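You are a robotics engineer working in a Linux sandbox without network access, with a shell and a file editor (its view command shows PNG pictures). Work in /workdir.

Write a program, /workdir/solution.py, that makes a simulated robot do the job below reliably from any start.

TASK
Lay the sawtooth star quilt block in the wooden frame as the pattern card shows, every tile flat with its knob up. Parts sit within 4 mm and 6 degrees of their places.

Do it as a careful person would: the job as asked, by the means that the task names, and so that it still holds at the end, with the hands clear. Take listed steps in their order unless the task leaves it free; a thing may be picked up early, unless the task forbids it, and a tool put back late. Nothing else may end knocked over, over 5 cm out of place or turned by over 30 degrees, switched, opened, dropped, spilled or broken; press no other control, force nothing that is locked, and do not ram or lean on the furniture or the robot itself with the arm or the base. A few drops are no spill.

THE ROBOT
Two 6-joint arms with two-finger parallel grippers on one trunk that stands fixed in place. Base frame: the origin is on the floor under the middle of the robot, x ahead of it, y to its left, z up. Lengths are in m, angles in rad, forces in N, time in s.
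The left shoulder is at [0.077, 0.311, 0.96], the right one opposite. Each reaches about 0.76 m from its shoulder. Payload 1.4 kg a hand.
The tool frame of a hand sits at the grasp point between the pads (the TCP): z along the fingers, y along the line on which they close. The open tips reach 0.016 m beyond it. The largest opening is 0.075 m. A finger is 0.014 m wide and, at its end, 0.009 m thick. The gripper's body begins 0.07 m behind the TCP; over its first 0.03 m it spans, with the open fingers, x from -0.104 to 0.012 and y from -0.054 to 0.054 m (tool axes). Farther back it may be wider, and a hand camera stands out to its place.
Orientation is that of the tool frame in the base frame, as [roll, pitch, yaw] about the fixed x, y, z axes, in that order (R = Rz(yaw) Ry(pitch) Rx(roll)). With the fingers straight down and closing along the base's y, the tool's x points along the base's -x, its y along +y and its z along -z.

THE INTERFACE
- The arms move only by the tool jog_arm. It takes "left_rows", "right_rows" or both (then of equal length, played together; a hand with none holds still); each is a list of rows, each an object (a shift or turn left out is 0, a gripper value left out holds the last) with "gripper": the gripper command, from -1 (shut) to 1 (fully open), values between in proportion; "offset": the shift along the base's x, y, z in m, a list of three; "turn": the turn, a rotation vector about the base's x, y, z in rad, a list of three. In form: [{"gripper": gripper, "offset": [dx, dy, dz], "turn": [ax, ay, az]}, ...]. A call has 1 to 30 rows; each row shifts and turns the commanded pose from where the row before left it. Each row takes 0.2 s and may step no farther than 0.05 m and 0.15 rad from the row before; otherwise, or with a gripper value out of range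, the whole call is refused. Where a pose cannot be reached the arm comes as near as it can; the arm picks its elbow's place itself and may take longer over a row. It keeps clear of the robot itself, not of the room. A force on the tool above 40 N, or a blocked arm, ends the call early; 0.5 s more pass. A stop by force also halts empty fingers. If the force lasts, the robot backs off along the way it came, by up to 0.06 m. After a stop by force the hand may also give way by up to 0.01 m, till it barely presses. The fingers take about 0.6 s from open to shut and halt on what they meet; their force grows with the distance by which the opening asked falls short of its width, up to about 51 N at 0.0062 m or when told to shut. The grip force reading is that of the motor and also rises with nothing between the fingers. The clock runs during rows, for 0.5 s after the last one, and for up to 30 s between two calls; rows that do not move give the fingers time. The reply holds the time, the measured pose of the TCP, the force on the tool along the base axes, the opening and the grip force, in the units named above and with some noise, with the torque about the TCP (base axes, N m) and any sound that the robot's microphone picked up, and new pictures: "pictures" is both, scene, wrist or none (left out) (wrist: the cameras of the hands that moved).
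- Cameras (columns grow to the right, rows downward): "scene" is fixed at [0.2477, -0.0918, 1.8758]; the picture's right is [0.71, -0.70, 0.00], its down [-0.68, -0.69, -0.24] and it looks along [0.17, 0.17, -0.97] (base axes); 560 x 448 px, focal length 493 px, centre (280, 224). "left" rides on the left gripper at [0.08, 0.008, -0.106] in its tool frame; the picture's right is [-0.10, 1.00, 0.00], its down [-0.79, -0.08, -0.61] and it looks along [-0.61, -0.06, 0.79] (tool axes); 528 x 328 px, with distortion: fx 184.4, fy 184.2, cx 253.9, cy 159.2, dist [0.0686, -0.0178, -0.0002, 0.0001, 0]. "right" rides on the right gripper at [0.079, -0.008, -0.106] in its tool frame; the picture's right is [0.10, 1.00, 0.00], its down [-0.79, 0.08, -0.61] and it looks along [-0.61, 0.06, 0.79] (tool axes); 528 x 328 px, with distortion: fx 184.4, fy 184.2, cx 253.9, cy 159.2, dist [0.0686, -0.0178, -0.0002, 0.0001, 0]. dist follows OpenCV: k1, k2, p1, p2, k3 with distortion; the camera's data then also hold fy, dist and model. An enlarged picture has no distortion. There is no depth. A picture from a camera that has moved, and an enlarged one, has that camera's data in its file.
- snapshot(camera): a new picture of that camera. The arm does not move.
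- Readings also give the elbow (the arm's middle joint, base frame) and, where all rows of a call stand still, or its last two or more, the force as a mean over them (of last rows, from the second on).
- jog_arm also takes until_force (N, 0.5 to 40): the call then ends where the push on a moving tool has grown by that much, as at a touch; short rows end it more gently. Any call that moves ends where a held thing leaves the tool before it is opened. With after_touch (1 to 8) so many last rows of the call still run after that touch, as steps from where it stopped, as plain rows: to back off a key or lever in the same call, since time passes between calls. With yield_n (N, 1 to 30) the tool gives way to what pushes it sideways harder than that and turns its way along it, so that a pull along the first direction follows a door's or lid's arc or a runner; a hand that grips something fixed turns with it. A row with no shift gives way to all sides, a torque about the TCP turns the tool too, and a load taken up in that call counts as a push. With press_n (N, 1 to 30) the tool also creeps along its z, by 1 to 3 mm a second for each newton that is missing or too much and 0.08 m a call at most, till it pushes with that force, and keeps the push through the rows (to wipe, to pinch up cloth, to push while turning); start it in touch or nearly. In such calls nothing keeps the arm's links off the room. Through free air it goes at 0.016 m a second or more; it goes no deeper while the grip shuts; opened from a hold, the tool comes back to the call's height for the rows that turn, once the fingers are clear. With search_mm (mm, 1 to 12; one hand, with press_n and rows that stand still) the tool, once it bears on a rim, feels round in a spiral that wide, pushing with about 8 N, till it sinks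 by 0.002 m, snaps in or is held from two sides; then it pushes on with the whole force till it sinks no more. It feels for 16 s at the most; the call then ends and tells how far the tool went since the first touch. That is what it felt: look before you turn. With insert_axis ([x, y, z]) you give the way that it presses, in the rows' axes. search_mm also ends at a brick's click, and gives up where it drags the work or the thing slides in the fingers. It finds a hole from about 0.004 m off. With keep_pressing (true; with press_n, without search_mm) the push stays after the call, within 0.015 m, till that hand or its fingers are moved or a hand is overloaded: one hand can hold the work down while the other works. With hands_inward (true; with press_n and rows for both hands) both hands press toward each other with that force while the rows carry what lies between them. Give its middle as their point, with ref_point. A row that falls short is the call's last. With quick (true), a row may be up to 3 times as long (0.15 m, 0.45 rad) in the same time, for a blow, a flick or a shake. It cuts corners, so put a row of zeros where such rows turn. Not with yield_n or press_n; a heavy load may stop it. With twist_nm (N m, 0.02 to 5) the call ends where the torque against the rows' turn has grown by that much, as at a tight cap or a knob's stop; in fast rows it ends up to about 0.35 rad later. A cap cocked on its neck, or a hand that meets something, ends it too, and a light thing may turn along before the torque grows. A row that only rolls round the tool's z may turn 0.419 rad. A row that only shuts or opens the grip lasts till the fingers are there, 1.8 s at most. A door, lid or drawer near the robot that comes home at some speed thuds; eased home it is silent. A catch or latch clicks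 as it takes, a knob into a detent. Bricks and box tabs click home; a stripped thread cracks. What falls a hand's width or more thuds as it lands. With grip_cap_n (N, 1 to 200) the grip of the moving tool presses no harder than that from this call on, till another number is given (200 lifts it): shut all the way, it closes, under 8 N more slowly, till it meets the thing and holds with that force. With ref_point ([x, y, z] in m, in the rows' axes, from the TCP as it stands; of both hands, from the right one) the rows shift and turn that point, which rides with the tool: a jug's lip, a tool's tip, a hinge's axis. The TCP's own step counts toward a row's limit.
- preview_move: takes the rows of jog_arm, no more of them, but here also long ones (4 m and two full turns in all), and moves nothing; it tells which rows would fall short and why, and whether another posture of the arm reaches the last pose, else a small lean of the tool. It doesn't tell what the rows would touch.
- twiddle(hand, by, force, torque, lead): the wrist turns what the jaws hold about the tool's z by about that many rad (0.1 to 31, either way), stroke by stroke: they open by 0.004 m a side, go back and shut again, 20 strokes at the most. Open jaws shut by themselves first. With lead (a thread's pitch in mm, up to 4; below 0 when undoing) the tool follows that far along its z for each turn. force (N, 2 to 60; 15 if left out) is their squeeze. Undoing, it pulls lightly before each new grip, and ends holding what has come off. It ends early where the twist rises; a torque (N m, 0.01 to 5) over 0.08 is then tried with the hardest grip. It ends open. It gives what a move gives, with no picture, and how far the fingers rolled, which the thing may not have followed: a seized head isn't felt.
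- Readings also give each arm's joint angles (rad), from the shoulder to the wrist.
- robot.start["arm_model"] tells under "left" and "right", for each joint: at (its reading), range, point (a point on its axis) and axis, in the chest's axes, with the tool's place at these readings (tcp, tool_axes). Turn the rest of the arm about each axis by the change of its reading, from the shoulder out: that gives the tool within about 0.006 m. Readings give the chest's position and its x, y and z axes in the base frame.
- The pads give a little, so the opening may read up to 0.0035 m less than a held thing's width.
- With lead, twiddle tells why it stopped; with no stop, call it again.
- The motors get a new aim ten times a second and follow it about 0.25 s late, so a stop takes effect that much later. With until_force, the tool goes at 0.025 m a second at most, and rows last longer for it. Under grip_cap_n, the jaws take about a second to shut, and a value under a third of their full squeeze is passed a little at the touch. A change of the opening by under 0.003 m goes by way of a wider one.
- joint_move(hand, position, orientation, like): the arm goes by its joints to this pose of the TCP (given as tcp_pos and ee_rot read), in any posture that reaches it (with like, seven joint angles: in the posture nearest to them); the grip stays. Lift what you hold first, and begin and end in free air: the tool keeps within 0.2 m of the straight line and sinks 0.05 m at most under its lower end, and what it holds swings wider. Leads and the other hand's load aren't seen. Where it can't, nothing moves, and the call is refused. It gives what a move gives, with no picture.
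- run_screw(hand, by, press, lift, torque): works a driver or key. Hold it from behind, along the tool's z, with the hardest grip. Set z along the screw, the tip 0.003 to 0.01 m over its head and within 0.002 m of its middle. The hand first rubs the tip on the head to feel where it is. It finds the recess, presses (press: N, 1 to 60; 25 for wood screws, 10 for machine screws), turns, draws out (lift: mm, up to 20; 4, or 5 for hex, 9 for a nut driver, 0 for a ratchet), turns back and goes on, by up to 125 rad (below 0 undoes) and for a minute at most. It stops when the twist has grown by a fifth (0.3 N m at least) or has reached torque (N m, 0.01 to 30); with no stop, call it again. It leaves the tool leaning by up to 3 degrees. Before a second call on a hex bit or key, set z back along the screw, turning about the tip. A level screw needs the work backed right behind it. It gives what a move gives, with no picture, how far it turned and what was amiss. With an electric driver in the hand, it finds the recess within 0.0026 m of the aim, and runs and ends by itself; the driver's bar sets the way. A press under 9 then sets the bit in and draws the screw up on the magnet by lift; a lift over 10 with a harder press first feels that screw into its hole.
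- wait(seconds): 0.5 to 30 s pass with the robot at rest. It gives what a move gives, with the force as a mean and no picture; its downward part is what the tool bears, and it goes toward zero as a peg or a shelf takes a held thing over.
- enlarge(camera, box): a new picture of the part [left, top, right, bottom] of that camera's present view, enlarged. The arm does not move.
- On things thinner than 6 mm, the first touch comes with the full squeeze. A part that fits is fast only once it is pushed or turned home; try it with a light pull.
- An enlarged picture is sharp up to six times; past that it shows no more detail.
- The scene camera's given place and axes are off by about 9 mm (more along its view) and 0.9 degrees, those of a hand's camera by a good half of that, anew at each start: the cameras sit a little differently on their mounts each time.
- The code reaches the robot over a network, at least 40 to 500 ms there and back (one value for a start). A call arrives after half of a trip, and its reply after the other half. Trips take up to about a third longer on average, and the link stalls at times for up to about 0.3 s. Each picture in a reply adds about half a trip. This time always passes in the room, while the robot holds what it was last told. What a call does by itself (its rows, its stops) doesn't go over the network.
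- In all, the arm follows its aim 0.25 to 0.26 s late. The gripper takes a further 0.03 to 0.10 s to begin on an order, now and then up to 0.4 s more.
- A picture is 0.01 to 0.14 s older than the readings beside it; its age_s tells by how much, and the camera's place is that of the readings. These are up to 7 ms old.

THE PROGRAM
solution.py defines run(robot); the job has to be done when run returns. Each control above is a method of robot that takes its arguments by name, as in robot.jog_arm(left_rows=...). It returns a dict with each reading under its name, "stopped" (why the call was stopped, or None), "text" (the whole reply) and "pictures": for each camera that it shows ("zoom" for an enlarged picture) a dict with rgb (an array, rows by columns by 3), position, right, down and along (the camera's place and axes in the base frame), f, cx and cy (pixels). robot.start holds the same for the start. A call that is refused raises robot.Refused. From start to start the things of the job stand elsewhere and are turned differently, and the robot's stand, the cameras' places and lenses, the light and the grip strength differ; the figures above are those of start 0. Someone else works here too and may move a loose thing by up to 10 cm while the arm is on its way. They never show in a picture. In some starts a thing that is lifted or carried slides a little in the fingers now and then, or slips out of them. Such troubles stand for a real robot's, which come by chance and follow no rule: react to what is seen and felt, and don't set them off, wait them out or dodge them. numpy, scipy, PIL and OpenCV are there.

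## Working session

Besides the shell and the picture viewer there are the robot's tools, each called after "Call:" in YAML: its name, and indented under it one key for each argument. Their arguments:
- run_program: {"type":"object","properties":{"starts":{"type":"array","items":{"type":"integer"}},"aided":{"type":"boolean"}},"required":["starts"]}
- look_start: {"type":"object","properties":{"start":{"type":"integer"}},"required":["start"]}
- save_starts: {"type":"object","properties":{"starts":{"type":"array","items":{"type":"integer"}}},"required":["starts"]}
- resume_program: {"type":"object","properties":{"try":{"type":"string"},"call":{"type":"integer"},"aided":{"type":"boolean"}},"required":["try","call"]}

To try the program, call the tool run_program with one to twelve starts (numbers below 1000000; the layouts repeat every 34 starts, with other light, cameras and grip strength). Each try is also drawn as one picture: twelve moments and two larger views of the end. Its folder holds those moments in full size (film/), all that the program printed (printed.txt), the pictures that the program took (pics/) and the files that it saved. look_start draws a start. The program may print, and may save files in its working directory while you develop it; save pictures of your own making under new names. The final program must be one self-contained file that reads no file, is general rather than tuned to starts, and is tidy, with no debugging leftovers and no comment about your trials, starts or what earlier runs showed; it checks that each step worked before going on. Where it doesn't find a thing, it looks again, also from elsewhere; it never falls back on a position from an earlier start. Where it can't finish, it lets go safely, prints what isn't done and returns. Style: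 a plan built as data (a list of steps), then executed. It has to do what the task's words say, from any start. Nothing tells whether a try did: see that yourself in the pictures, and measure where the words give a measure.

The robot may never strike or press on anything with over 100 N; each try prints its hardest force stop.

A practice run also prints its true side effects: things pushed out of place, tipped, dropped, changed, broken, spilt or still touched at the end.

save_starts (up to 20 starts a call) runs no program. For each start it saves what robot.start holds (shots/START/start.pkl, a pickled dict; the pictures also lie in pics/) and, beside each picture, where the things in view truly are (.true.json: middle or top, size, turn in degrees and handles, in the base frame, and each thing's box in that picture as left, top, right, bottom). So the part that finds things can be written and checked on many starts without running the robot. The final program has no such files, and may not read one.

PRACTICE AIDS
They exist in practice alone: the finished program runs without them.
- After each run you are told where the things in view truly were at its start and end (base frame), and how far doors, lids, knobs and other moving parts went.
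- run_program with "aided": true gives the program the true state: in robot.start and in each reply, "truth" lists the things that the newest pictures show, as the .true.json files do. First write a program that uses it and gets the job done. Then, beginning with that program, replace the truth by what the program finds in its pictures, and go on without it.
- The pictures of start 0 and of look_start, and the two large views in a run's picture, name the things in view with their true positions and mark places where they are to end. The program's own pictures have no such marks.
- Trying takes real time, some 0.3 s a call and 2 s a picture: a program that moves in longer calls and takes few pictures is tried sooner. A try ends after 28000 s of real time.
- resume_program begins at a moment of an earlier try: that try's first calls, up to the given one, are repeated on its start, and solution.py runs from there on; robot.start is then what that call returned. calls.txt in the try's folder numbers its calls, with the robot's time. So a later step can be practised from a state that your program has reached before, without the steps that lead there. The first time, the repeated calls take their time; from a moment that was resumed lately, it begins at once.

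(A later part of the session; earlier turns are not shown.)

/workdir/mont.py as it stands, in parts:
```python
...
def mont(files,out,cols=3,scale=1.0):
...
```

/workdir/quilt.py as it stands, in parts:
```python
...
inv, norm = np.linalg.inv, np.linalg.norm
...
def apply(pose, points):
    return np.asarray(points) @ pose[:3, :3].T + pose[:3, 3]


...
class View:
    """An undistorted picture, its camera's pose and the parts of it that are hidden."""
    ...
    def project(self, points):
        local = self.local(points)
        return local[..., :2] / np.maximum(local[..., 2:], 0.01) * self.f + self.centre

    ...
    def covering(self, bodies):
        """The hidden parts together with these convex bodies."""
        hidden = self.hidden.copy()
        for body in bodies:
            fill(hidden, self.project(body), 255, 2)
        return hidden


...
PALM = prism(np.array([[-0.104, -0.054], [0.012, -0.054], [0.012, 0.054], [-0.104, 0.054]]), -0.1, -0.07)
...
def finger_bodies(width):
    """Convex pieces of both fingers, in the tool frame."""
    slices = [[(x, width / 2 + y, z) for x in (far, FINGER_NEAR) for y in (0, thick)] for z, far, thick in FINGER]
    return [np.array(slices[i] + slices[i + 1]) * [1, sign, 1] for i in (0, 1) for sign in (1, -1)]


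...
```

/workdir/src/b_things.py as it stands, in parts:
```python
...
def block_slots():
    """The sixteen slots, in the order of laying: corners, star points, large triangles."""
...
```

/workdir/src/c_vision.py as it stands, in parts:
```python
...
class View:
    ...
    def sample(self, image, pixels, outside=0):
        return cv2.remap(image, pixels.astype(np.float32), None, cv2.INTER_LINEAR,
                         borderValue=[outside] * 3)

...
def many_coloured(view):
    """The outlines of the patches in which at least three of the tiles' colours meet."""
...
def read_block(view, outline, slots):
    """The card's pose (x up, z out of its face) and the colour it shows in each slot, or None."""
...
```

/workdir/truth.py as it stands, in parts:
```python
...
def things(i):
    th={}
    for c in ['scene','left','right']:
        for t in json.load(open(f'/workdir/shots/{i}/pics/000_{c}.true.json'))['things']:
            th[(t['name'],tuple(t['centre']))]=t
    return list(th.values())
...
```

```bash
cd /workdir; cat src/f_job.py
```

```text
# ---------------------------------------------------------------- the job

CARRY_HEIGHT = 0.052        # over the board
PICK_HOVER = 0.03
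# Places to look at: in the base frame for the frame; from the frame for the card and the tiles.
FRAME_LOOKOUTS = [(0.42, -0.03), (0.45, -0.2), (0.45, 0.15), (0.55, 0.0), (0.3, 0.0)]
CARD_LOOKOUTS = [(0.3, 0), (0.3, 0.15), (0.3, -0.15), (0.2, 0), (0.4, 0), (0.25, 0.35), (0.25, -0.35)]
TILE_LOOKOUTS = [(-0.08, 0.3), (0.17, 0.32), (0.2, 0.0), (-0.12, 0.0), (-0.08, -0.3), (0.17, -0.32)]
MORE_LOOKOUTS = [(x, y) for y in (-0.5, -0.18, 0.18, 0.5) for x in (-0.15, 0.05, 0.27)]


class Job:
    def __init__(self, robot):
        self.link, self.calibration = Link(robot), Calibration()
        self.arms = [Arm(self.link, side, self.calibration) for side in ROOTS]
        self.slots = block_slots()
        self.tiles = []         # the loose tiles that are known
        self.ground = []        # places where tiles have lain, so the table is there
        self.card = None
        self.working = None     # the arm that is out over the table
        import debug; debug.CLOCK[0] = lambda: self.link.readings["time_s"]  #D

    # ------------------------------------------------------------ getting about

    @property
    def frame(self):
        return self.calibration.frame()

    def laid(self):
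        return [slot for slot in self.slots if slot.laid is not None]

    def room(self, without=None):
        poses = [tile.pose for tile in self.tiles if tile is not without]
        return Room(self.frame, self.card, poses + [self.frame @ slot.laid for slot in self.laid()])

    def go(self, arm, hand, width=None):
        """Travel to a pose, once the other arm is out of the way."""
        if self.working is not arm:
            self.park()
        self.working = arm
        arm.travel(hand, self.frame[2, 3] + CARRY_HEIGHT, width)

    def park(self):
        arm, self.working = self.working, None
        if arm:
            rest = forward(arm.side, [0.7 * OUTWARD[arm.side], 0.1, 1.75, 1.29, 0, 0])
            arm.travel(rest, self.frame[2, 3] + 2 * CARRY_HEIGHT)

    def look_over(self, place, standoff, arms=None, swing=0.0):
        """Point the camera of the better placed arm at a place, turned by swing from straight on."""
        back = make_pose(shift=(0, 0, -standoff))
        hands = np.array([hand_pose(place, heading, lean) @ back for heading in HEADINGS
                          for lean in np.radians([0, 10, 20, 30, 40, 50])])
        options = []
        for arm in arms or self.arms:
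            rolls = self.calibration.joints(arm.side, hands)[:, 5]
            costs = self.room().cost(arm, hands) + (rolls - swing) ** 2 + 0.3 * (arm is not self.working)
            options.append((costs.min(), arm, hands[costs.argmin()]))
        cost, arm, hand = min(options, key=lambda option: option[0])
        if not np.isfinite(cost):
            return self.look_over(place, standoff + 0.06, arms, swing) if standoff < 0.5 else None
        self.go(arm, hand, None if arm.tile else WIDEST)
        return arm

    # ------------------------------------------------------------ finding things

    def knobs(self, frame, but=None):
        return [apply(frame @ slot.laid, knob_body()) for slot in self.laid() if slot is not but]

    def sight_frame(self, arm, view, error, search=False):
        """The frame's pose as this picture shows it, or None; the calibration learns from it."""
        held = [apply(view.hand @ arm.grip, tile_body(arm.tile.kind))] if arm.tile else []
        guess = spot_frame(view, self.frame[2, 3]) if search else self.frame
        fit = fit_frame(view, guess, error, held + self.knobs(guess))
        spread = np.sqrt(np.diag(inv(fit.information)))
        dbg("frame", fit.support, fit.samples, 1000 * difference(fit.pose, self.frame), "sd", 1000 * spread)  #D
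        if fit.support < 0.6 or fit.samples < 100 or tilt_of(fit.pose) > 0.15 or spread[3:].max() > 0.004:
            return None
        quarters = round((yaw_of(self.frame) - yaw_of(fit.pose)) / (np.pi / 2))
        fit.pose = fit.pose @ flat_pose((0, 0, 0), quarters * np.pi / 2)
        self.calibration.learn(arm.side, arm.joints, view, fit)
        return fit.pose

    def find_frame(self, arms=None):
        """Look for the frame where it was last seen, then all over the table."""
        for place in [self.frame[:2, 3], *FRAME_LOOKOUTS]:
            arm = self.look_over((*place, self.frame[2, 3]), 0.22, arms)
            if arm and self.sight_frame(arm, arm.look(), 0.02, search=True) is not None:
                return
        raise Trouble("the frame was not found")

    def calibrate(self, arm):
        """Learn where an arm's camera sits and how its readings err."""
        for place in FRAME_LOOKOUTS:
            if self.look_over((*place, self.frame[2, 3]), 0.22, [arm]) and arm.find_fingers():
                break
        else:
            raise Trouble(f"the {arm.side} camera does not make out its fingers")
        if self.sight_frame(arm, arm.look(), 0.02, search=True) is None:
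            self.find_frame([arm])
        for standoff, swing in ((0.12, 1.2), (0.12, -1.2), (0.1, 0)):
            self.look_over(self.frame[:3, 3], standoff, [arm], swing)
            view = arm.look_at(self.frame[:3, 3], 0.4)
            if self.sight_frame(arm, view, 0.02) is None:
                self.sight_frame(arm, arm.look(), 0.02, search=True)

    def read_card(self):
        for offset in CARD_LOOKOUTS:
            arm = self.look_over(self.frame[:3, 3] + (*offset, 0.08), 0.36)
            if not arm:
                continue
            wide = arm.look()
            for outline in many_coloured(wide)[:3]:
                ray = np.r_[(outline.mean(0) - wide.centre) / wide.f, 1]
                view = arm.look(apply(arm.mount, ray), 2.6 * np.ptp(outline, axis=0).max())
                for block in filter(None, (read_block(view, shape, self.slots) for shape in many_coloured(view))):
                    self.card, colours = block
                    for slot, colour in zip(self.slots, colours):
                        slot.colour = colour
                    dbg("card", self.card[:3, 3], self.card[:3, 2], view.camera[:3, 3], [c[0] for c in colours])  #D
                    return
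        raise Trouble("the pattern card could not be read")

    def missing(self, colour):
        """How many tiles of a colour are neither laid nor known to lie about."""
        wanted = sum(slot.colour == colour and slot.laid is None for slot in self.slots)
        return wanted - sum(tile.colour == colour for tile in self.tiles)

    def unknown_patches(self, view, colour):
        """Places with a patch of a colour that no known thing accounts for."""
        known = [tile.pose for tile in self.tiles if tile.colour == colour]
        known += [self.frame @ slot.laid for slot in self.laid() if slot.colour == colour]
        outline = OUTLINES[KIND_OF[colour]]
        bodies = [apply(pose, prism(outline * 1.35, -0.003, TILE_THICK + 0.003)) for pose in known]
        if colour == "yellow":
            bodies.append(apply(self.frame, prism(ring(12)[:, :2] * (PLATE_HALF + 0.003), PLATE_TOP, RIM_TOP)))
        places = colour_patches(view, colour, self.frame[2, 3] + 0.005, view.covering(bodies))
        return [place for place in places if place[0] > 0.1 and apply(inv(self.card), place)[2] > -0.02
                and min(norm((place - root)[:2]) for root in ROOTS.values()) < 0.8]

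    def note_tile(self, view, colour, place):
        """Add the tile that a picture shows near place to the known ones."""
        fit = spot_tile(view, colour, place - UP * 0.005, 0.03)
        height = fit.pose[2, 3] - self.frame[2, 3]
        dbg("spot", colour, fit.support, fit.samples, fit.pose[:3, 3] * 1000, np.degrees(tilt_of(fit.pose)), np.degrees(yaw_of(fit.pose)))  #D
        if fit.support < 0.5 or fit.samples < 45 or not -0.035 < height < 0.05 or tilt_of(fit.pose) > 0.9:
            return
        if any(slot.colour == colour and apart(self.frame @ slot.laid, fit.pose) < 0.012 for slot in self.laid()):
            return
        self.tiles = [tile for tile in self.tiles if tile.colour != colour or apart(tile.pose, fit.pose) > 0.02]
        self.tiles.append(Tile(colour, fit.pose))
        self.ground.append(fit.pose[:2, 3])

    def scan(self, arm):
        """Look closely at whatever the arm's camera shows that may be an unknown tile."""
        wide, tried = arm.look(), []
        while True:
            places = [(colour, place) for colour in KIND_OF if self.missing(colour) > 0
                      for place in self.unknown_patches(wide, colour)
                      if norm(wide.local(place)) < 0.55 and all(norm(place - other) > 0.015 for other in tried)]
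            if not places:
                return
            place = min((place for _, place in places), key=lambda place: norm(wide.local(place)))
            view = arm.look_at(place, 0.26)
            tried.append(place)
            for colour, other in places:
                if other is place or view.sees(view.project(other + ring(6) * 0.035)[None]).all():
                    tried.append(other)
                    self.note_tile(view, colour, other)

    def survey(self, lookouts=TILE_LOOKOUTS):
        """Look over the table till all tiles are known."""
        for offset in lookouts:
            if all(self.missing(colour) <= 0 for colour in KIND_OF):
                return
            arm = self.look_over(self.frame[:3, 3] + (*offset, 0), 0.22)
            if arm:
                self.scan(arm)
        dbg("missing", [self.missing(colour) for colour in KIND_OF])  #D

    def search_near(self, place):
        """Find a tile again that is no longer where it was."""
        offset = place[:2] - self.frame[:2, 3]
        self.survey([offset, *TILE_LOOKOUTS])

    # ------------------------------------------------------------ routes

    def free_spots(self, kind, room):
        """Places to set a tile down, each with a cost that is least close beside the frame."""
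        radius = norm(OUTLINES[kind], axis=1).max()
        ground = cv2.convexHull(np.float32([*self.ground, *square_outline(FRAME_OUTER, room.frame[:3, 3])]))
        spots = []
        for x in np.arange(-0.2, 0.21, 0.04):
            for y in np.arange(-0.4, 0.41, 0.04):
                place = room.frame[:3, 3] + (x, y, 0)
                off_frame = abs(apply(inv(room.frame), place)).max() - FRAME_OUTER
                off_tiles = min((norm((pose[:3, 3] - place)[:2]) for pose in room.tiles), default=1) - 0.045
                if min(off_frame, off_tiles) > radius + 0.008 and cv2.pointPolygonTest(ground, place[:2], False) > 0:
                    spots.append((place, 2.0 * (abs(x - 0.02) + radius > 0.155 or abs(y) + radius > 0.32)))
        return spots or [(apply(room.frame, UP * PLATE_TOP), 0.0)]

    def routes(self, slots):
        """The routes into these slots, which take the same kind of tile."""
        room = self.room()
        spots = self.free_spots(slots[0].kind, room)
        hands = np.array([flat_pose(place) for place, _ in spots])[:, None, None] @ GRASPS
        spot_costs = {arm: room.cost(arm, hands) for arm in self.arms}
        return [Routes(self.arms, room, slot, spots, spot_costs) for slot in slots]

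    def choose(self, slot):
        """The arm, the tile and the routes for a slot, with the later slots of its colour in mind."""
        if not any(tile.colour == slot.colour for tile in self.tiles):
            self.survey(TILE_LOOKOUTS + MORE_LOOKOUTS)
        tiles = [tile for tile in self.tiles if tile.colour == slot.colour]
        if not tiles:
            raise Trouble(f"no {slot.colour} tile was found")
        others = [other for other in self.slots if other.colour == slot.colour and other.laid is None and other is not slot]
        routes = self.routes([slot, *others][:len(tiles)])
        costs = np.array([[[route.best_grasp(arm, tile.pose, self.room(tile))[0] + 0.2 * (arm is not self.working)
                            for arm in self.arms] for tile in tiles] for route in routes])
        index = linear_sum_assignment(np.minimum(costs.min(2), 100) * np.r_[1.01, np.ones(len(routes) - 1)][:, None])[1][0]
        dbg("choose", slot.colour, slot.pose[:2, 3] * 1000, costs[0, index], tiles[index].pose[:3, 3] * 1000)  #D
        if not np.isfinite(costs[0, index].min()):
            raise Trouble(f"a {slot.colour} tile is out of reach")
        return self.arms[costs[0, index].argmin()], tiles[index], routes[0]

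    # ------------------------------------------------------------ taking and setting down

    def sight_tile(self, arm, tile, error):
        """Measure a loose tile anew; one that is gone is searched for."""
        view = arm.look_at(apply(tile.pose, UP * TILE_THICK), 0.17)
        sunk = abs(apply(inv(self.frame), tile.pose[:3, 3])).max() < FRAME_INNER
        fit = fit_tile(view, tile.colour, tile.pose, min(error, 0.008), slack_of(0.15, 0.2, 0.01, 0.01), sunk=sunk)
        if fit.support < 0.7:
            fit = max(fit, spot_tile(view, tile.colour, tile.pose[:3, 3], 0.03), key=lambda fit: fit.support)
        dbg("tile", tile.colour, fit.support, fit.samples, 1000 * difference(fit.pose, tile.pose))  #D
        if fit.support < 0.45 or fit.samples < 35:
            self.tiles.remove(tile)
            self.search_near(tile.pose[:3, 3])
            raise Trouble(f"a {tile.colour} tile is not where it was")
        turns = Slot(tile.kind, fit.pose, None).turns()
        tile.pose = min(turns, key=lambda pose: norm(pose - tile.pose))

    def sight_held(self, arm, view, sunk=False, hidden=None):
        """Measure how the tile sits in the fingers."""
        tile, guess = arm.tile, view.hand @ arm.grip
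        fit = fit_tile(view, tile.colour, guess, 0.003, slack_of(0.05, 0.08, 0.003, 0.003), hidden, sunk)
        if fit.support < 0.65:
            fits = [fit, fit_tile(view, tile.colour, guess, 0.012, slack_of(0.3, 0.3, 0.01, 0.01), hidden, sunk),
                    spot_tile(view, tile.colour, guess[:3, 3], 0.012, hidden)]
            fit = max(fits, key=lambda fit: fit.support)
        pose = min(Slot(tile.kind, fit.pose, None).turns(), key=lambda pose: norm(pose - guess))
        dbg("held", fit.support, fit.samples, 1000 * difference(inv(view.hand) @ pose, arm.grip), arm.width)  #D
        if fit.support < 0.35 or norm(apply(inv(view.hand) @ pose, UP * KNOB_TOP)) > 0.025:
            raise Trouble(f"the {tile.colour} tile is not in the fingers")
        arm.grip = inv(view.hand) @ pose

    @staticmethod
    def gripping(arm):
        return 0.006 < arm.width < 0.016

    def pick(self, arm, tile, routes):
        """Take a tile by its knob."""
        for attempt in range(3):
            cost, grasp = routes.best_grasp(arm, tile.pose, self.room(tile), min(attempt, 1.0))
            if not np.isfinite(cost):
                raise Trouble(f"the {arm.side} arm cannot take the {tile.colour} tile")
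            hover = tile.pose @ raised(grasp, PICK_HOVER)
            off = difference(hover, arm.hand)
            if attempt and norm(off[:3]) < 0.3 and norm(off[3:5]) < 0.014:
                break
            self.go(arm, hover, OPENING)
            self.sight_tile(arm, tile, 0.015)
        dbg("grasp", arm.side, cost, np.degrees(np.pi - tilt_of(grasp)), arm.joints_for(tile.pose @ grasp))  #D
        arm.slide(tile.pose @ raised(grasp, 0.004))
        pad = make_pose(shift=(0, 0, 0.009))
        for _ in range(3):
            self.sight_tile(arm, tile, 0.005)
            goal = tile.pose @ grasp @ pad
            axes = (tile.pose @ flat_pose((0, 0, 0), yaw_of(grasp @ hand_pose((0, 0, 0), 0, 0))))[:3, :3].T
            weights = block_diag(np.eye(3) / 0.08, axes / [[0.0018], [0.004], [0.0015]])
            error = norm(weights @ difference(goal, arm.hand @ pad))
            dbg("pick error", error, 1000 * axes @ difference(goal, arm.hand @ pad)[3:])  #D
            arm.trim(pad, goal, weights)
            if error < 5:
                break
        dbg("pick left", 1000 * axes @ difference(goal, arm.hand @ pad)[3:])  #D
        arm.set_width(0.0)
        if not self.gripping(arm):
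            dbg("width", arm.width)  #D
            self.back_off(arm)
            raise Trouble(f"the fingers missed the knob of a {tile.colour} tile")
        self.tiles.remove(tile)
        arm.tile, arm.grip = tile, inv(arm.hand) @ tile.pose
        arm.grip[1, 3] = 0
        arm.slide(raised(arm.hand, PICK_HOVER))
        self.sight_held(arm, arm.look(apply(arm.grip, UP * TILE_THICK), 190))
        dbg("grip", 1000 * difference(inv(arm.grip), grasp))  #D

    def back_off(self, arm):
        """Open the fingers and lift them off the knob."""
        arm.set_width(OPENING)
        arm.tile = arm.grip = None
        arm.slide(raised(arm.hand, PICK_HOVER + 0.005))

    def set_down(self, arm, pose):
        """Put the held tile on a free spot."""
        tile = arm.tile
        self.go(arm, raised(pose, 0.025) @ inv(arm.grip))
        self.sight_held(arm, arm.look(apply(arm.grip, UP * TILE_THICK), 190))
        arm.slide(raised(pose, 0.003) @ inv(arm.grip))
        arm.trim(arm.grip, raised(pose, 0.001), np.diag(1 / np.array([0.1, 0.1, 0.2, 0.01, 0.01, 0.002])), 2)
        tile.pose = flat_pose((*(arm.hand @ arm.grip)[:2, 3], pose[2, 3]), yaw_of(arm.hand @ arm.grip))
        self.tiles.append(tile)
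        self.back_off(arm)
        self.sight_tile(arm, tile, 0.008)

    # ------------------------------------------------------------ laying a tile in the frame

    def gaps(self, kind, pose):
        """The gaps that a tile at this pose in the frame leaves to what is about it."""
        outline = outline_at(kind, pose)
        others = [outline_at(slot.kind, slot.laid) for slot in self.laid() if apart(slot.laid, pose) < 0.075]
        to_rim = FRAME_INNER - (outline @ ring(4)[:, :2].T).max(0)
        return np.r_[to_rim, [gap(outline, other) for other in [square_outline(PLATE_HALF), *others]]]

    def roomiest(self, kind, pose):
        """The pose near this one that leaves the widest gaps."""
        def tightness(shift):
            gaps = self.gaps(kind, make_pose(shift=(*shift / 1000, 0)) @ pose)
            return np.log(np.exp(-gaps / 0.0004).sum()) + 0.3 * shift @ shift

        shift = minimize(tightness, np.zeros(2), method="Powell", options={"xtol": 0.02, "ftol": 0.001}).x
        return make_pose(shift=(*shift / 1000, 0)) @ pose

    def sight_over_frame(self, arm):
        """A picture from over the frame, and the frame's pose in it."""
        view = arm.look((0.008, 0, 0.026), 320)
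        frame = self.sight_frame(arm, view, 0.007)
        if frame is None:
            view = arm.look()
            frame = self.sight_frame(arm, view, 0.025)
        if frame is None:
            self.find_frame([arm])
            raise Trouble("the frame is not where it was")
        return view, frame

    def sight_laid(self, view, frame, slot, guess, cover=(), flat=False):
        """The fit of the tile in a slot, in the frame's axes."""
        slack = slack_of(0.005, 0.05, 0.003, 0.0003) if flat else slack_of(0.1, 0.1, 0.004, 0.004)
        hidden = view.covering([*cover, *self.knobs(frame, slot)])
        fit = fit_tile(view, slot.colour, frame @ guess, 0.002 if flat else 0.004, slack, hidden, sunk=True)
        fit.pose = inv(frame) @ fit.pose
        return fit

    def insert(self, arm, slot, goal):
        """Lower the held tile into its slot; goal is its pose there, in the frame's axes.

        The tile goes in by the shoulder alone, whose arc is true whatever the friction.
        Before that, the other joints put it where that arc leads through the opening."""
        depth = RIM_TOP - FLOOR_TOP
        self.go(arm, self.frame @ raised(goal, depth + 0.024) @ inv(arm.grip))
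        entry, held = None, raised(goal, 0.03)
        for _ in range(16):
            view, frame = self.sight_over_frame(arm)
            self.sight_held(arm, view, held[2, 3] < RIM_TOP + 0.003, view.covering(self.knobs(frame)) if held[2, 3] < RIM_TOP + 0.01 else None)
            held = inv(frame) @ view.hand @ arm.grip
            if entry is None:
                cover = [apply(frame @ held, tile_body(slot.kind))]
                for other in self.laid():
                    if apart(other.laid, goal) < 0.05:
                        fit = self.sight_laid(view, frame, other, other.laid, cover, flat=True)
                        dbg("neighbour", fit.support, fit.samples, 1000 * difference(fit.pose, other.laid))  #D
                        if fit.support > 0.6 and fit.samples > 40:
                            other.laid = fit.pose
                entry = raised(self.roomiest(slot.kind, goal), depth - 0.001)
                dbg("entry", 1000 * difference(entry, goal)[3:5], 1000 * self.gaps(slot.kind, entry).min())  #D
            heights = apply(held, tile_body(slot.kind)[:len(OUTLINES[slot.kind])])[:, 2]
            point = inv(arm.hand) @ view.hand @ arm.grip
            shift = arm.hand @ inv(view.hand) @ frame
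            arc = block_diag(frame[:3, :3].T, frame[:3, :3].T) @ arm.jacobian(arm.grip)[:, SHOULDER]
            arc /= -arc[5]
            above = held[2, 3] - entry[2, 3]
            arriving = nudged(held, arc * max(above, 0))
            room = self.gaps(slot.kind, arriving).min()
            off = difference(entry, arriving)
            dbg("insert", "h", 1000 * (heights.min() - RIM_TOP), 1000 * (heights.max() - RIM_TOP), "off", 1000 * off, "room", 1000 * room)  #D
            if heights.max() < PLATE_TOP - 0.0015 and norm(off[3:5]) < 0.005:
                break
            ready = shift @ nudged(entry, -arc * 0.004)
            if not np.isfinite(self.room().cost(arm, (ready @ inv(arm.grip))[None])[0]):
                raise Trouble("the tile has shifted in the fingers")
            if norm(off[3:5]) > 0.015 or norm(off[:3]) > 0.15:
                self.go(arm, raised(ready, 0.02) @ inv(arm.grip))
            elif above > 0.014 or norm(off[:3]) > 0.06:
                arm.slide(raised(ready, 0.003) @ inv(arm.grip))
                held = raised(entry, 0.007)
            elif above < 0.007 and np.ptp(heights) < 0.003 and room > 0.4 * self.gaps(slot.kind, entry).min() and norm(off[3:5]) < 0.0015:
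                sink = (held[2, 3] - PLATE_TOP + 0.0045) / -arm.jacobian(arm.grip)[5, SHOULDER]
                arm.pulse(np.eye(6)[SHOULDER] * sink)
                held = goal
            else:
                lateral = np.eye(3) + np.outer(arc[3:], UP)
                lateral[2] = UP
                weights = block_diag(frame[:3, :3].T / [[0.025], [0.025], [0.012]], lateral @ frame[:3, :3].T / [[0.0004], [0.0004], [0.0022]])
                arm.trim(arm.grip, ready, weights)
        else:
            raise Trouble(f"the {slot.colour} tile does not go in")
        snug = make_pose(shift=slot.snug + UP * (0.002 - depth + 0.001)) @ entry
        arm.trim(arm.grip, shift @ snug, np.diag(1 / np.array([0.05, 0.05, 0.03, 0.0008, 0.0008, 0.0015])), 2)
        dbg("release", 1000 * difference(inv(shift) @ arm.hand @ arm.grip, goal))  #D
        self.back_off(arm)
        view, frame = self.sight_over_frame(arm)
        self.judge(view, frame, slot, make_pose(shift=slot.snug / 2) @ goal)

    def judge(self, view, frame, slot, guess):
        """Check that a slot's tile lies flat in its place; if not, it counts as loose again."""
        fit = self.sight_laid(view, frame, slot, guess)
        off = min((difference(fit.pose, pose) for pose in slot.turns()), key=norm)
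        dbg("judge", slot.colour, fit.support, fit.samples, 1000 * off)  #D
        if fit.support > 0.45 and norm(off[:2]) < 0.08 and abs(off[2]) < 0.08 and norm(off[3:5]) < 0.0035 and off[5] < 0.0025:
            slot.laid = self.sight_laid(view, frame, slot, flat_pose((*fit.pose[:2, 3], FLOOR_TOP), yaw_of(fit.pose)), flat=True).pose
            dbg("laid", 1000 * min((difference(slot.laid, pose) for pose in slot.turns()), key=norm)[2:5])  #D
            return
        slot.laid = None
        self.tiles.append(Tile(slot.colour, frame @ (fit.pose if fit.support > 0.45 else guess)))
        raise Trouble(f"the {slot.colour} tile does not lie right")

    def recover(self, arm):
        """After a trouble: a tile that has left the fingers is searched for."""
        if arm.tile:
            place = (arm.hand @ arm.grip)[:3, 3]
            arm.slide(raised(arm.hand, max(self.frame[2, 3] + 0.04 - place[2], 0.002)))
            try:
                self.sight_held(arm, arm.look(apply(arm.grip, UP * TILE_THICK), 190))
            except Trouble:
                arm.tile = arm.grip = None
                self.search_near(place)

    def lay(self, slot):
        """Bring a tile into a slot, setting it down and taking it anew on the way if need be."""
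        troubles = []
        for _ in range(10):
            try:
                if self.working and self.working.tile:
                    arm, routes = self.working, self.routes([slot])[0]
                else:
                    arm, tile, routes = self.choose(slot)
                    self.pick(arm, tile, routes)
                pose, direct = routes.destination(arm)
                dbg("destination", direct, pose[:3, 3] * 1000, arm.joints_for(pose @ inv(arm.grip)))  #D
                if not direct:
                    self.set_down(arm, pose)
                    continue
                self.insert(arm, slot, inv(routes.room.frame) @ pose)
                return
            except Trouble as trouble:
                dbg("TROUBLE", trouble)  #D
                troubles.append(trouble)
                if len(troubles) > 5:
                    break
                if self.working:
                    self.recover(self.working)
        raise Trouble(f"a {slot.colour} tile was not laid: {troubles[-1] if troubles else 'no way to its slot'}")


def run(robot):
    job = Job(robot)
    plan = [*((job.calibrate, arm) for arm in job.arms), (job.read_card,), (job.survey,),
            *((job.lay, slot) for slot in job.slots[:LIMIT]), (job.park,)]
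    try:
        for step, *arguments in plan:
            step(*arguments)
            save()  #D
    except Trouble as trouble:
        print(f"Not done: {trouble}.")
    finally:  #D
        save()  #D
```

```bash
cd /workdir; cat truth.py t2.py mont.py; python3 -c "
import truth,json
for t in truth.things(0): print(t)
" | cut -c1-260; grep -n "card\|missing" runs/008_start*/dbg.txt; cat runs/008_start15/printed.txt | tail -5; tail -3 runs/008_start15/calls.txt | cut -c1-600
```

```text
import json,pickle,numpy as np
def things(i):
    th={}
    for c in ['scene','left','right']:
        for t in json.load(open(f'/workdir/shots/{i}/pics/000_{c}.true.json'))['things']:
            th[(t['name'],tuple(t['centre']))]=t
    return list(th.values())
def start(i): return pickle.load(open(f'/workdir/shots/{i}/start.pkl','rb'))
import pickle,time,dev
from quilt import *
from mont import mont
np.set_printoptions(precision=2,suppress=True,linewidth=200)
def cam(p):
    T=np.eye(4); T[:3,:3]=Rotation.from_matrix(np.array([p['right'],p['down'],p['along']]).T).as_matrix(); T[:3,3]=p['position']; return T
def hand(d):
    p,R=dev.fk(d['side'],d['q']); T=np.eye(4); T[:3,:3]=R; T[:3,3]=p; return T
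def view(d):
    v=View(d['pic'],cam(d['pic']),hand(d)); w=d['width']/2
    B=[]
    for s in (1,-1):
        B.append(apply(v.hand,[[x,s*(w+y),z] for x,ys,z in ((.007,(-.005,.007),.021),(-.012,(-.005,.012),0),(.012,(-.005,.014),0),(.025,(-.005,.04),-.07),(-.03,(-.005,.04),-.07)) for y in ys]))
    v.hidden=v.covering(B); return v
def draw(v,pose,edges,sc=2,im=None):
    if im is None: im=cv2.resize(v.rgb[...,::-1].astype(np.uint8),None,fx=sc,fy=sc,interpolation=cv2.INTER_CUBIC)
    E=edges(apply(inv(pose),v.camera[:3,3]))
    for u,m in zip(v.project(apply(pose,E[:,:3])),E[:,9]): cv2.circle(im,tuple(np.round((u+.5)*sc-.5).astype(int).tolist()),1,(255,0,255) if m else (255,255,0),-1)
    return im
if __name__=='__main__':
  out={}
  for s in (0,3,15,21,26,32):
    D=pickle.load(open(f'runs/007_start{s}/data.pkl','rb')); res=[]
    for i,d in enumerate(D['data']):
        if d['tag'] not in('frame','shut','survey'): continue
        v=view(d); t=time.time(); g=spot_frame(v,0.748); f=fit_frame(v,g,0.012)
        if f.support<.7:
            g=flat_pose([*D['truth'][0]['centre'][:2],.748],np.radians(D['truth'][0]['yaw']+90)); f2=fit_frame(v,g,0.025)
            if f2.support>f.support: f=f2; f.second=1
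        res.append((i,f))
    print(s,time.time()-t,' '.join(f"{D['data'][i]['tag'][:2]}{f.support:.2f}{'*' if hasattr(f,'second') else ''}" for i,f in res))
    out[s]=res
  pickle.dump(out,open('ffits.pkl','wb'))
import sys,cv2,numpy as np
def mont(files,out,cols=3,scale=1.0):
    ims=[cv2.imread(f) if isinstance(f,str) else f for f in files]
    ims=[cv2.resize(i,None,fx=scale,fy=scale,interpolation=cv2.INTER_CUBIC if scale>1 else cv2.INTER_AREA) for i in ims]
    H=max(i.shape[0] for i in ims);W=max(i.shape[1] for i in ims)
    rows=(len(ims)+cols-1)//cols
    M=np.zeros((rows*H,cols*W,3),np.uint8)
    for k,i in enumerate(ims):
        M[k//cols*H:k//cols*H+i.shape[0],k%cols*W:k%cols*W+i.shape[1]]=i
        if isinstance(files[k],str): cv2.putText(M,files[k].split('/')[-1][:-4],(k%cols*W+3,k//cols*H+14),0,0.5,(0,0,255),1)
    cv2.imwrite(out,M)
if __name__=='__main__':
    mont(sys.argv[3:],'v/a.png',int(sys.argv[1]),float(sys.argv[2]))
{'name': 'quilt block frame', 'centre': [0.42, 0.06, 0.755], 'size': [0.216, 0.216, 0.015], 'yaw': -90.0, 'tilt': 0, 'foot_top_z': [0.748, 0.763], 'box': [390, 116, 533, 199]}
{'name': 'square tile', 'centre': [0.402, 0.397, 0.76], 'size': [0.044, 0.044, 0.024], 'yaw': 10.0, 'tilt': 0, 'foot_top_z': [0.748, 0.772]}
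{'name': 'square tile', 'centre': [0.395, -0.123, 0.76], 'size': [0.044, 0.044, 0.024], 'yaw': -106.0, 'tilt': 0, 'foot_top_z': [0.748, 0.772], 'box': [377, 135, 410, 158]}
{'name': 'square tile', 'centre': [0.652, 0.231, 0.752], 'size': [0.044, 0.044, 0.024], 'yaw': 115.0, 'tilt': 0, 'foot_top_z': [0.74, 0.764], 'box': [440, 214, 463, 227]}
{'name': 'square tile', 'centre': [0.678, -0.104, 0.752], 'size': [0.044, 0.044, 0.024], 'yaw': -46.0, 'tilt': 0, 'foot_top_z': [0.74, 0.764]}
{'name': 'large triangle tile', 'centre': [0.588, 0.434, 0.754], 'size': [0.088, 0.044, 0.024], 'yaw': -72.0, 'tilt': 10, 'foot_top_z': [0.734, 0.775], 'box': [519, 210, 533, 219]}
{'name': 'large triangle tile', 'centre': [0.315, -0.288, 0.759], 'size': [0.088, 0.044, 0.024], 'yaw': -79.0, 'tilt': 9, 'foot_top_z': [0.74, 0.778], 'box': [317, 94, 366, 117]}
{'name': 'large triangle tile', 'centre': [0.532, 0.246, 0.76], 'size': [0.088, 0.044, 0.024], 'yaw': -107.0, 'tilt': 0, 'foot_top_z': [0.748, 0.772], 'box': [482, 190, 511, 205]}
{'name': 'large triangle tile', 'centre': [0.567, -0.236, 0.76], 'size': [0.088, 0.044, 0.024], 'yaw': -93.0, 'tilt': 0, 'foot_top_z': [0.748, 0.772]}
{'name': 'small triangle tile', 'centre': [0.309, 0.403, 0.76], 'size': [0.044, 0.044, 0.024], 'yaw': -18.0, 'tilt': 25, 'foot_top_z': [0.74, 0.78]}
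{'name': 'small triangle tile', 'centre': [0.643, -0.014, 0.752], 'size': [0.044, 0.044, 0.024], 'yaw': 152.0, 'tilt': 0, 'foot_top_z': [0.74, 0.764]}
{'name': 'small triangle tile', 'centre': [0.406, 0.311, 0.76], 'size': [0.044, 0.044, 0.024], 'yaw': 2.0, 'tilt': 0, 'foot_top_z': [0.748, 0.772]}
{'name': 'small triangle tile', 'centre': [0.496, -0.199, 0.76], 'size': [0.044, 0.044, 0.024], 'yaw': -58.0, 'tilt': 0, 'foot_top_z': [0.748, 0.772], 'box': [342, 166, 353, 182]}
{'name': 'small triangle tile', 'centre': [0.485, -0.108, 0.76], 'size': [0.044, 0.044, 0.024], 'yaw': -175.0, 'tilt': 0, 'foot_top_z': [0.748, 0.772], 'box': [366, 168, 391, 182]}
{'name': 'small triangle tile', 'centre': [0.647, 0.337, 0.752], 'size': [0.044, 0.044, 0.024], 'yaw': -71.0, 'tilt': 0, 'foot_top_z': [0.74, 0.764], 'box': [470, 218, 488, 230]}
{'name': 'small triangle tile', 'centre': [0.44, -0.327, 0.752], 'size': [0.044, 0.044, 0.024], 'yaw': -37.0, 'tilt': 0, 'foot_top_z': [0.74, 0.764], 'box': [288, 150, 300, 162]}
runs/008_start0/dbg.txt:11:  52.2 v11 card [0.71 0.13 0.94] [-0.87 -0.    0.49] [0.37 0.17 1.14] ['g', 'g', 'g', 'g', 'r', 'r', 'r', 'r', 'y', 'y', 'y', 'y', 'b', 'b', 'b', 'b']
runs/008_start0/dbg.txt:31:  97.2 v27 missing [2, 1, 1, 0]
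runs/008_start3/dbg.txt:11:  47.8 v11 card [ 0.69 -0.08  0.92] [-0.87  0.06  0.48] [ 0.37 -0.2   1.07] ['g', 'g', 'g', 'g', 'r', 'r', 'r', 'r', 'y', 'y', 'y', 'y', 'b', 'b', 'b', 'b']
runs/008_start3/dbg.txt:30:  98.8 v28 missing [1, 1, 0, 0]
Not done: joint_move was refused: it found no way there; nothing moved.
9 16.5 s jog_arm
10 16.8 s enlarge
11 18.8 s jog_arm
```

```bash
cd /workdir; cat > L.py <<'EOF'
"""log helpers"""
import pickle,glob,cv2,numpy as np
import quilt as Q
from quilt import *
from mont import mont
np.set_printoptions(precision=2,suppress=True,linewidth=200)
def load(run): return pickle.load(open(f'/workdir/runs/{run}/log.pkl','rb'))
def mkview(d):
    p=dict(d['picture']); p['rgb']=cv2.imdecode(p['png'],cv2.IMREAD_COLOR)
    v=View(p,d['camera'],d['hand']); v.hidden=v.covering([apply(d['hand'],b) for b in [*finger_bodies(d['width']),PALM]]); v.raw=p['rgb']; return v
def img(d,label=None):
    im=cv2.imdecode(d['picture']['png'],cv2.IMREAD_COLOR)[...,::-1].copy()
    if label is not None: cv2.putText(im,str(label),(4,16),0,0.6,(0,0,255),2)
    return im
def show(log,idx,cols=3,scale=1.0,out='v/a.png'):
    mont([cv2.resize(img(log['views'][i],i),(528,328)) for i in idx],out,cols,scale)
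def draw(v,pose,edges,sc=2,im=None):
    if im is None: im=cv2.resize(v.raw[...,::-1].astype(np.uint8),None,fx=sc,fy=sc,interpolation=cv2.INTER_CUBIC)
    E=edges(apply(inv(pose),v.camera[:3,3]))
    for u,m in zip(v.project(apply(pose,E[:,:3])),E[:,9]): cv2.circle(im,tuple(np.round((u+.5)*sc-.5).astype(int).tolist()),1,(255,0,255) if m else (255,255,0),-1)
    return im
if __name__=='__main__':
    import sys
    show(load(sys.argv[1]),[int(a) for a in sys.argv[4:]],int(sys.argv[2]),float(sys.argv[3]))
EOF
python3 L.py 008_start0 3 1 1 6 10 11 12 15 19 21 23
```

```text
(no output)
```

View /workdir/v/a.png

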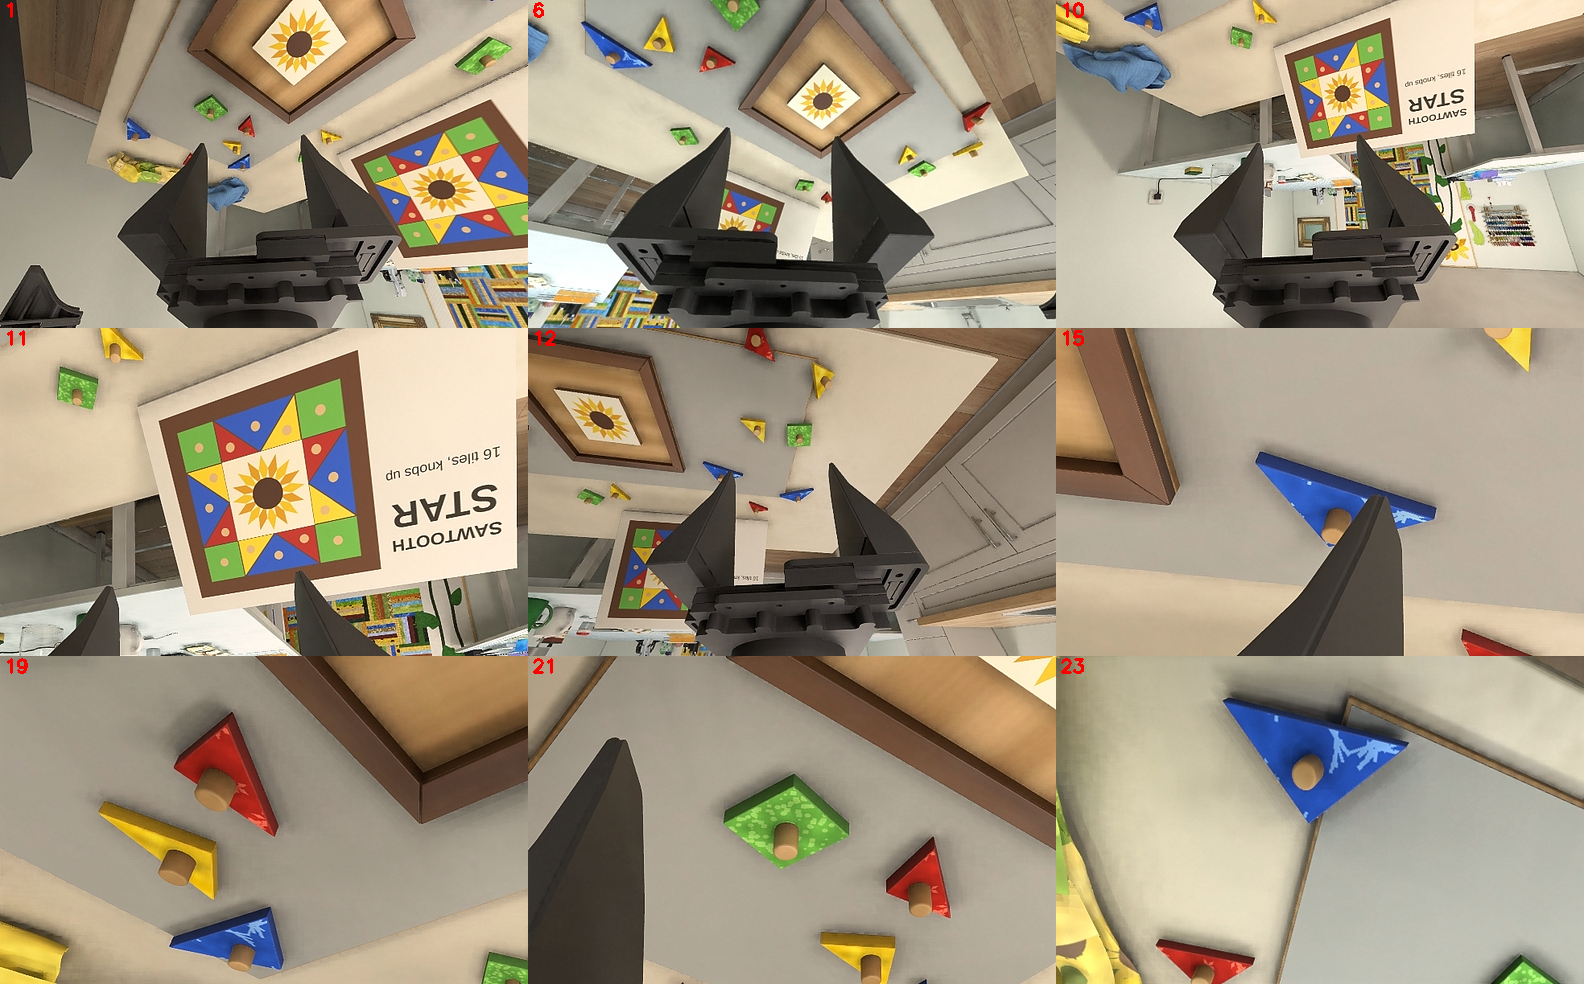

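```bash
cd /workdir; cat > t10.py <<'EOF'
from L import *
for run in ('008_start0','008_start3'):
    log=load(run); v=mkview(log['views'][11]); slots=block_slots()
    card,_=read_block(v,many_coloured(v)[0],slots)
    # rectify on the card plane
    xs=np.arange(0.2,-0.2,-0.001); ys=np.arange(0.3,-0.2,-0.001)
    g=np.stack([*np.meshgrid(xs,ys,indexing='ij'),np.zeros((len(xs),len(ys)))],-1)
    im=v.sample(v.rgb,v.project(apply(card,g)))
    cv2.imwrite(f'v/{run}.png',im[...,::-1].astype(np.uint8))
    print(card, v.camera[:3,3])
    for foot in (0.1,0.105,0.11):
        p=apply(card,[-foot,0,0]); s=(0.74-v.camera[2,3])/(p[2]-v.camera[2,3]); print(foot,s,s*0.16,v.camera[:3,3]+s*(p-v.camera[:3,3]))
mont(['v/008_start0.png','v/008_start3.png'],'v/a.png',2,1)
EOF
python3 t10.py
```

```text
[[ 0.49 -0.01 -0.87  0.71]
 [ 0.01  1.   -0.    0.13]
 [ 0.87 -0.01  0.49  0.94]
 [ 0.    0.    0.    1.  ]] [0.37 0.17 1.14]
0.1 1.388394927089814 0.22214318833437025 [0.77 0.11 0.74]
0.105 1.3677077213539466 0.21883323541663147 [0.76 0.11 0.74]
0.11 1.3476279471810635 0.21562047154897016 [0.75 0.11 0.74]
[[ 0.48  0.06 -0.87  0.69]
 [-0.02  1.    0.06 -0.08]
 [ 0.87 -0.01  0.48  0.92]
 [ 0.    0.    0.    1.  ]] [ 0.37 -0.2   1.07]
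0.1 1.4219258780109423 0.22750814048175078 [ 0.76 -0.02  0.74]
0.105 1.3953530948639807 0.22325649517823692 [ 0.75 -0.02  0.74]
0.11 1.369755269890072 0.2191608431824115 [ 0.74 -0.03  0.74]
```

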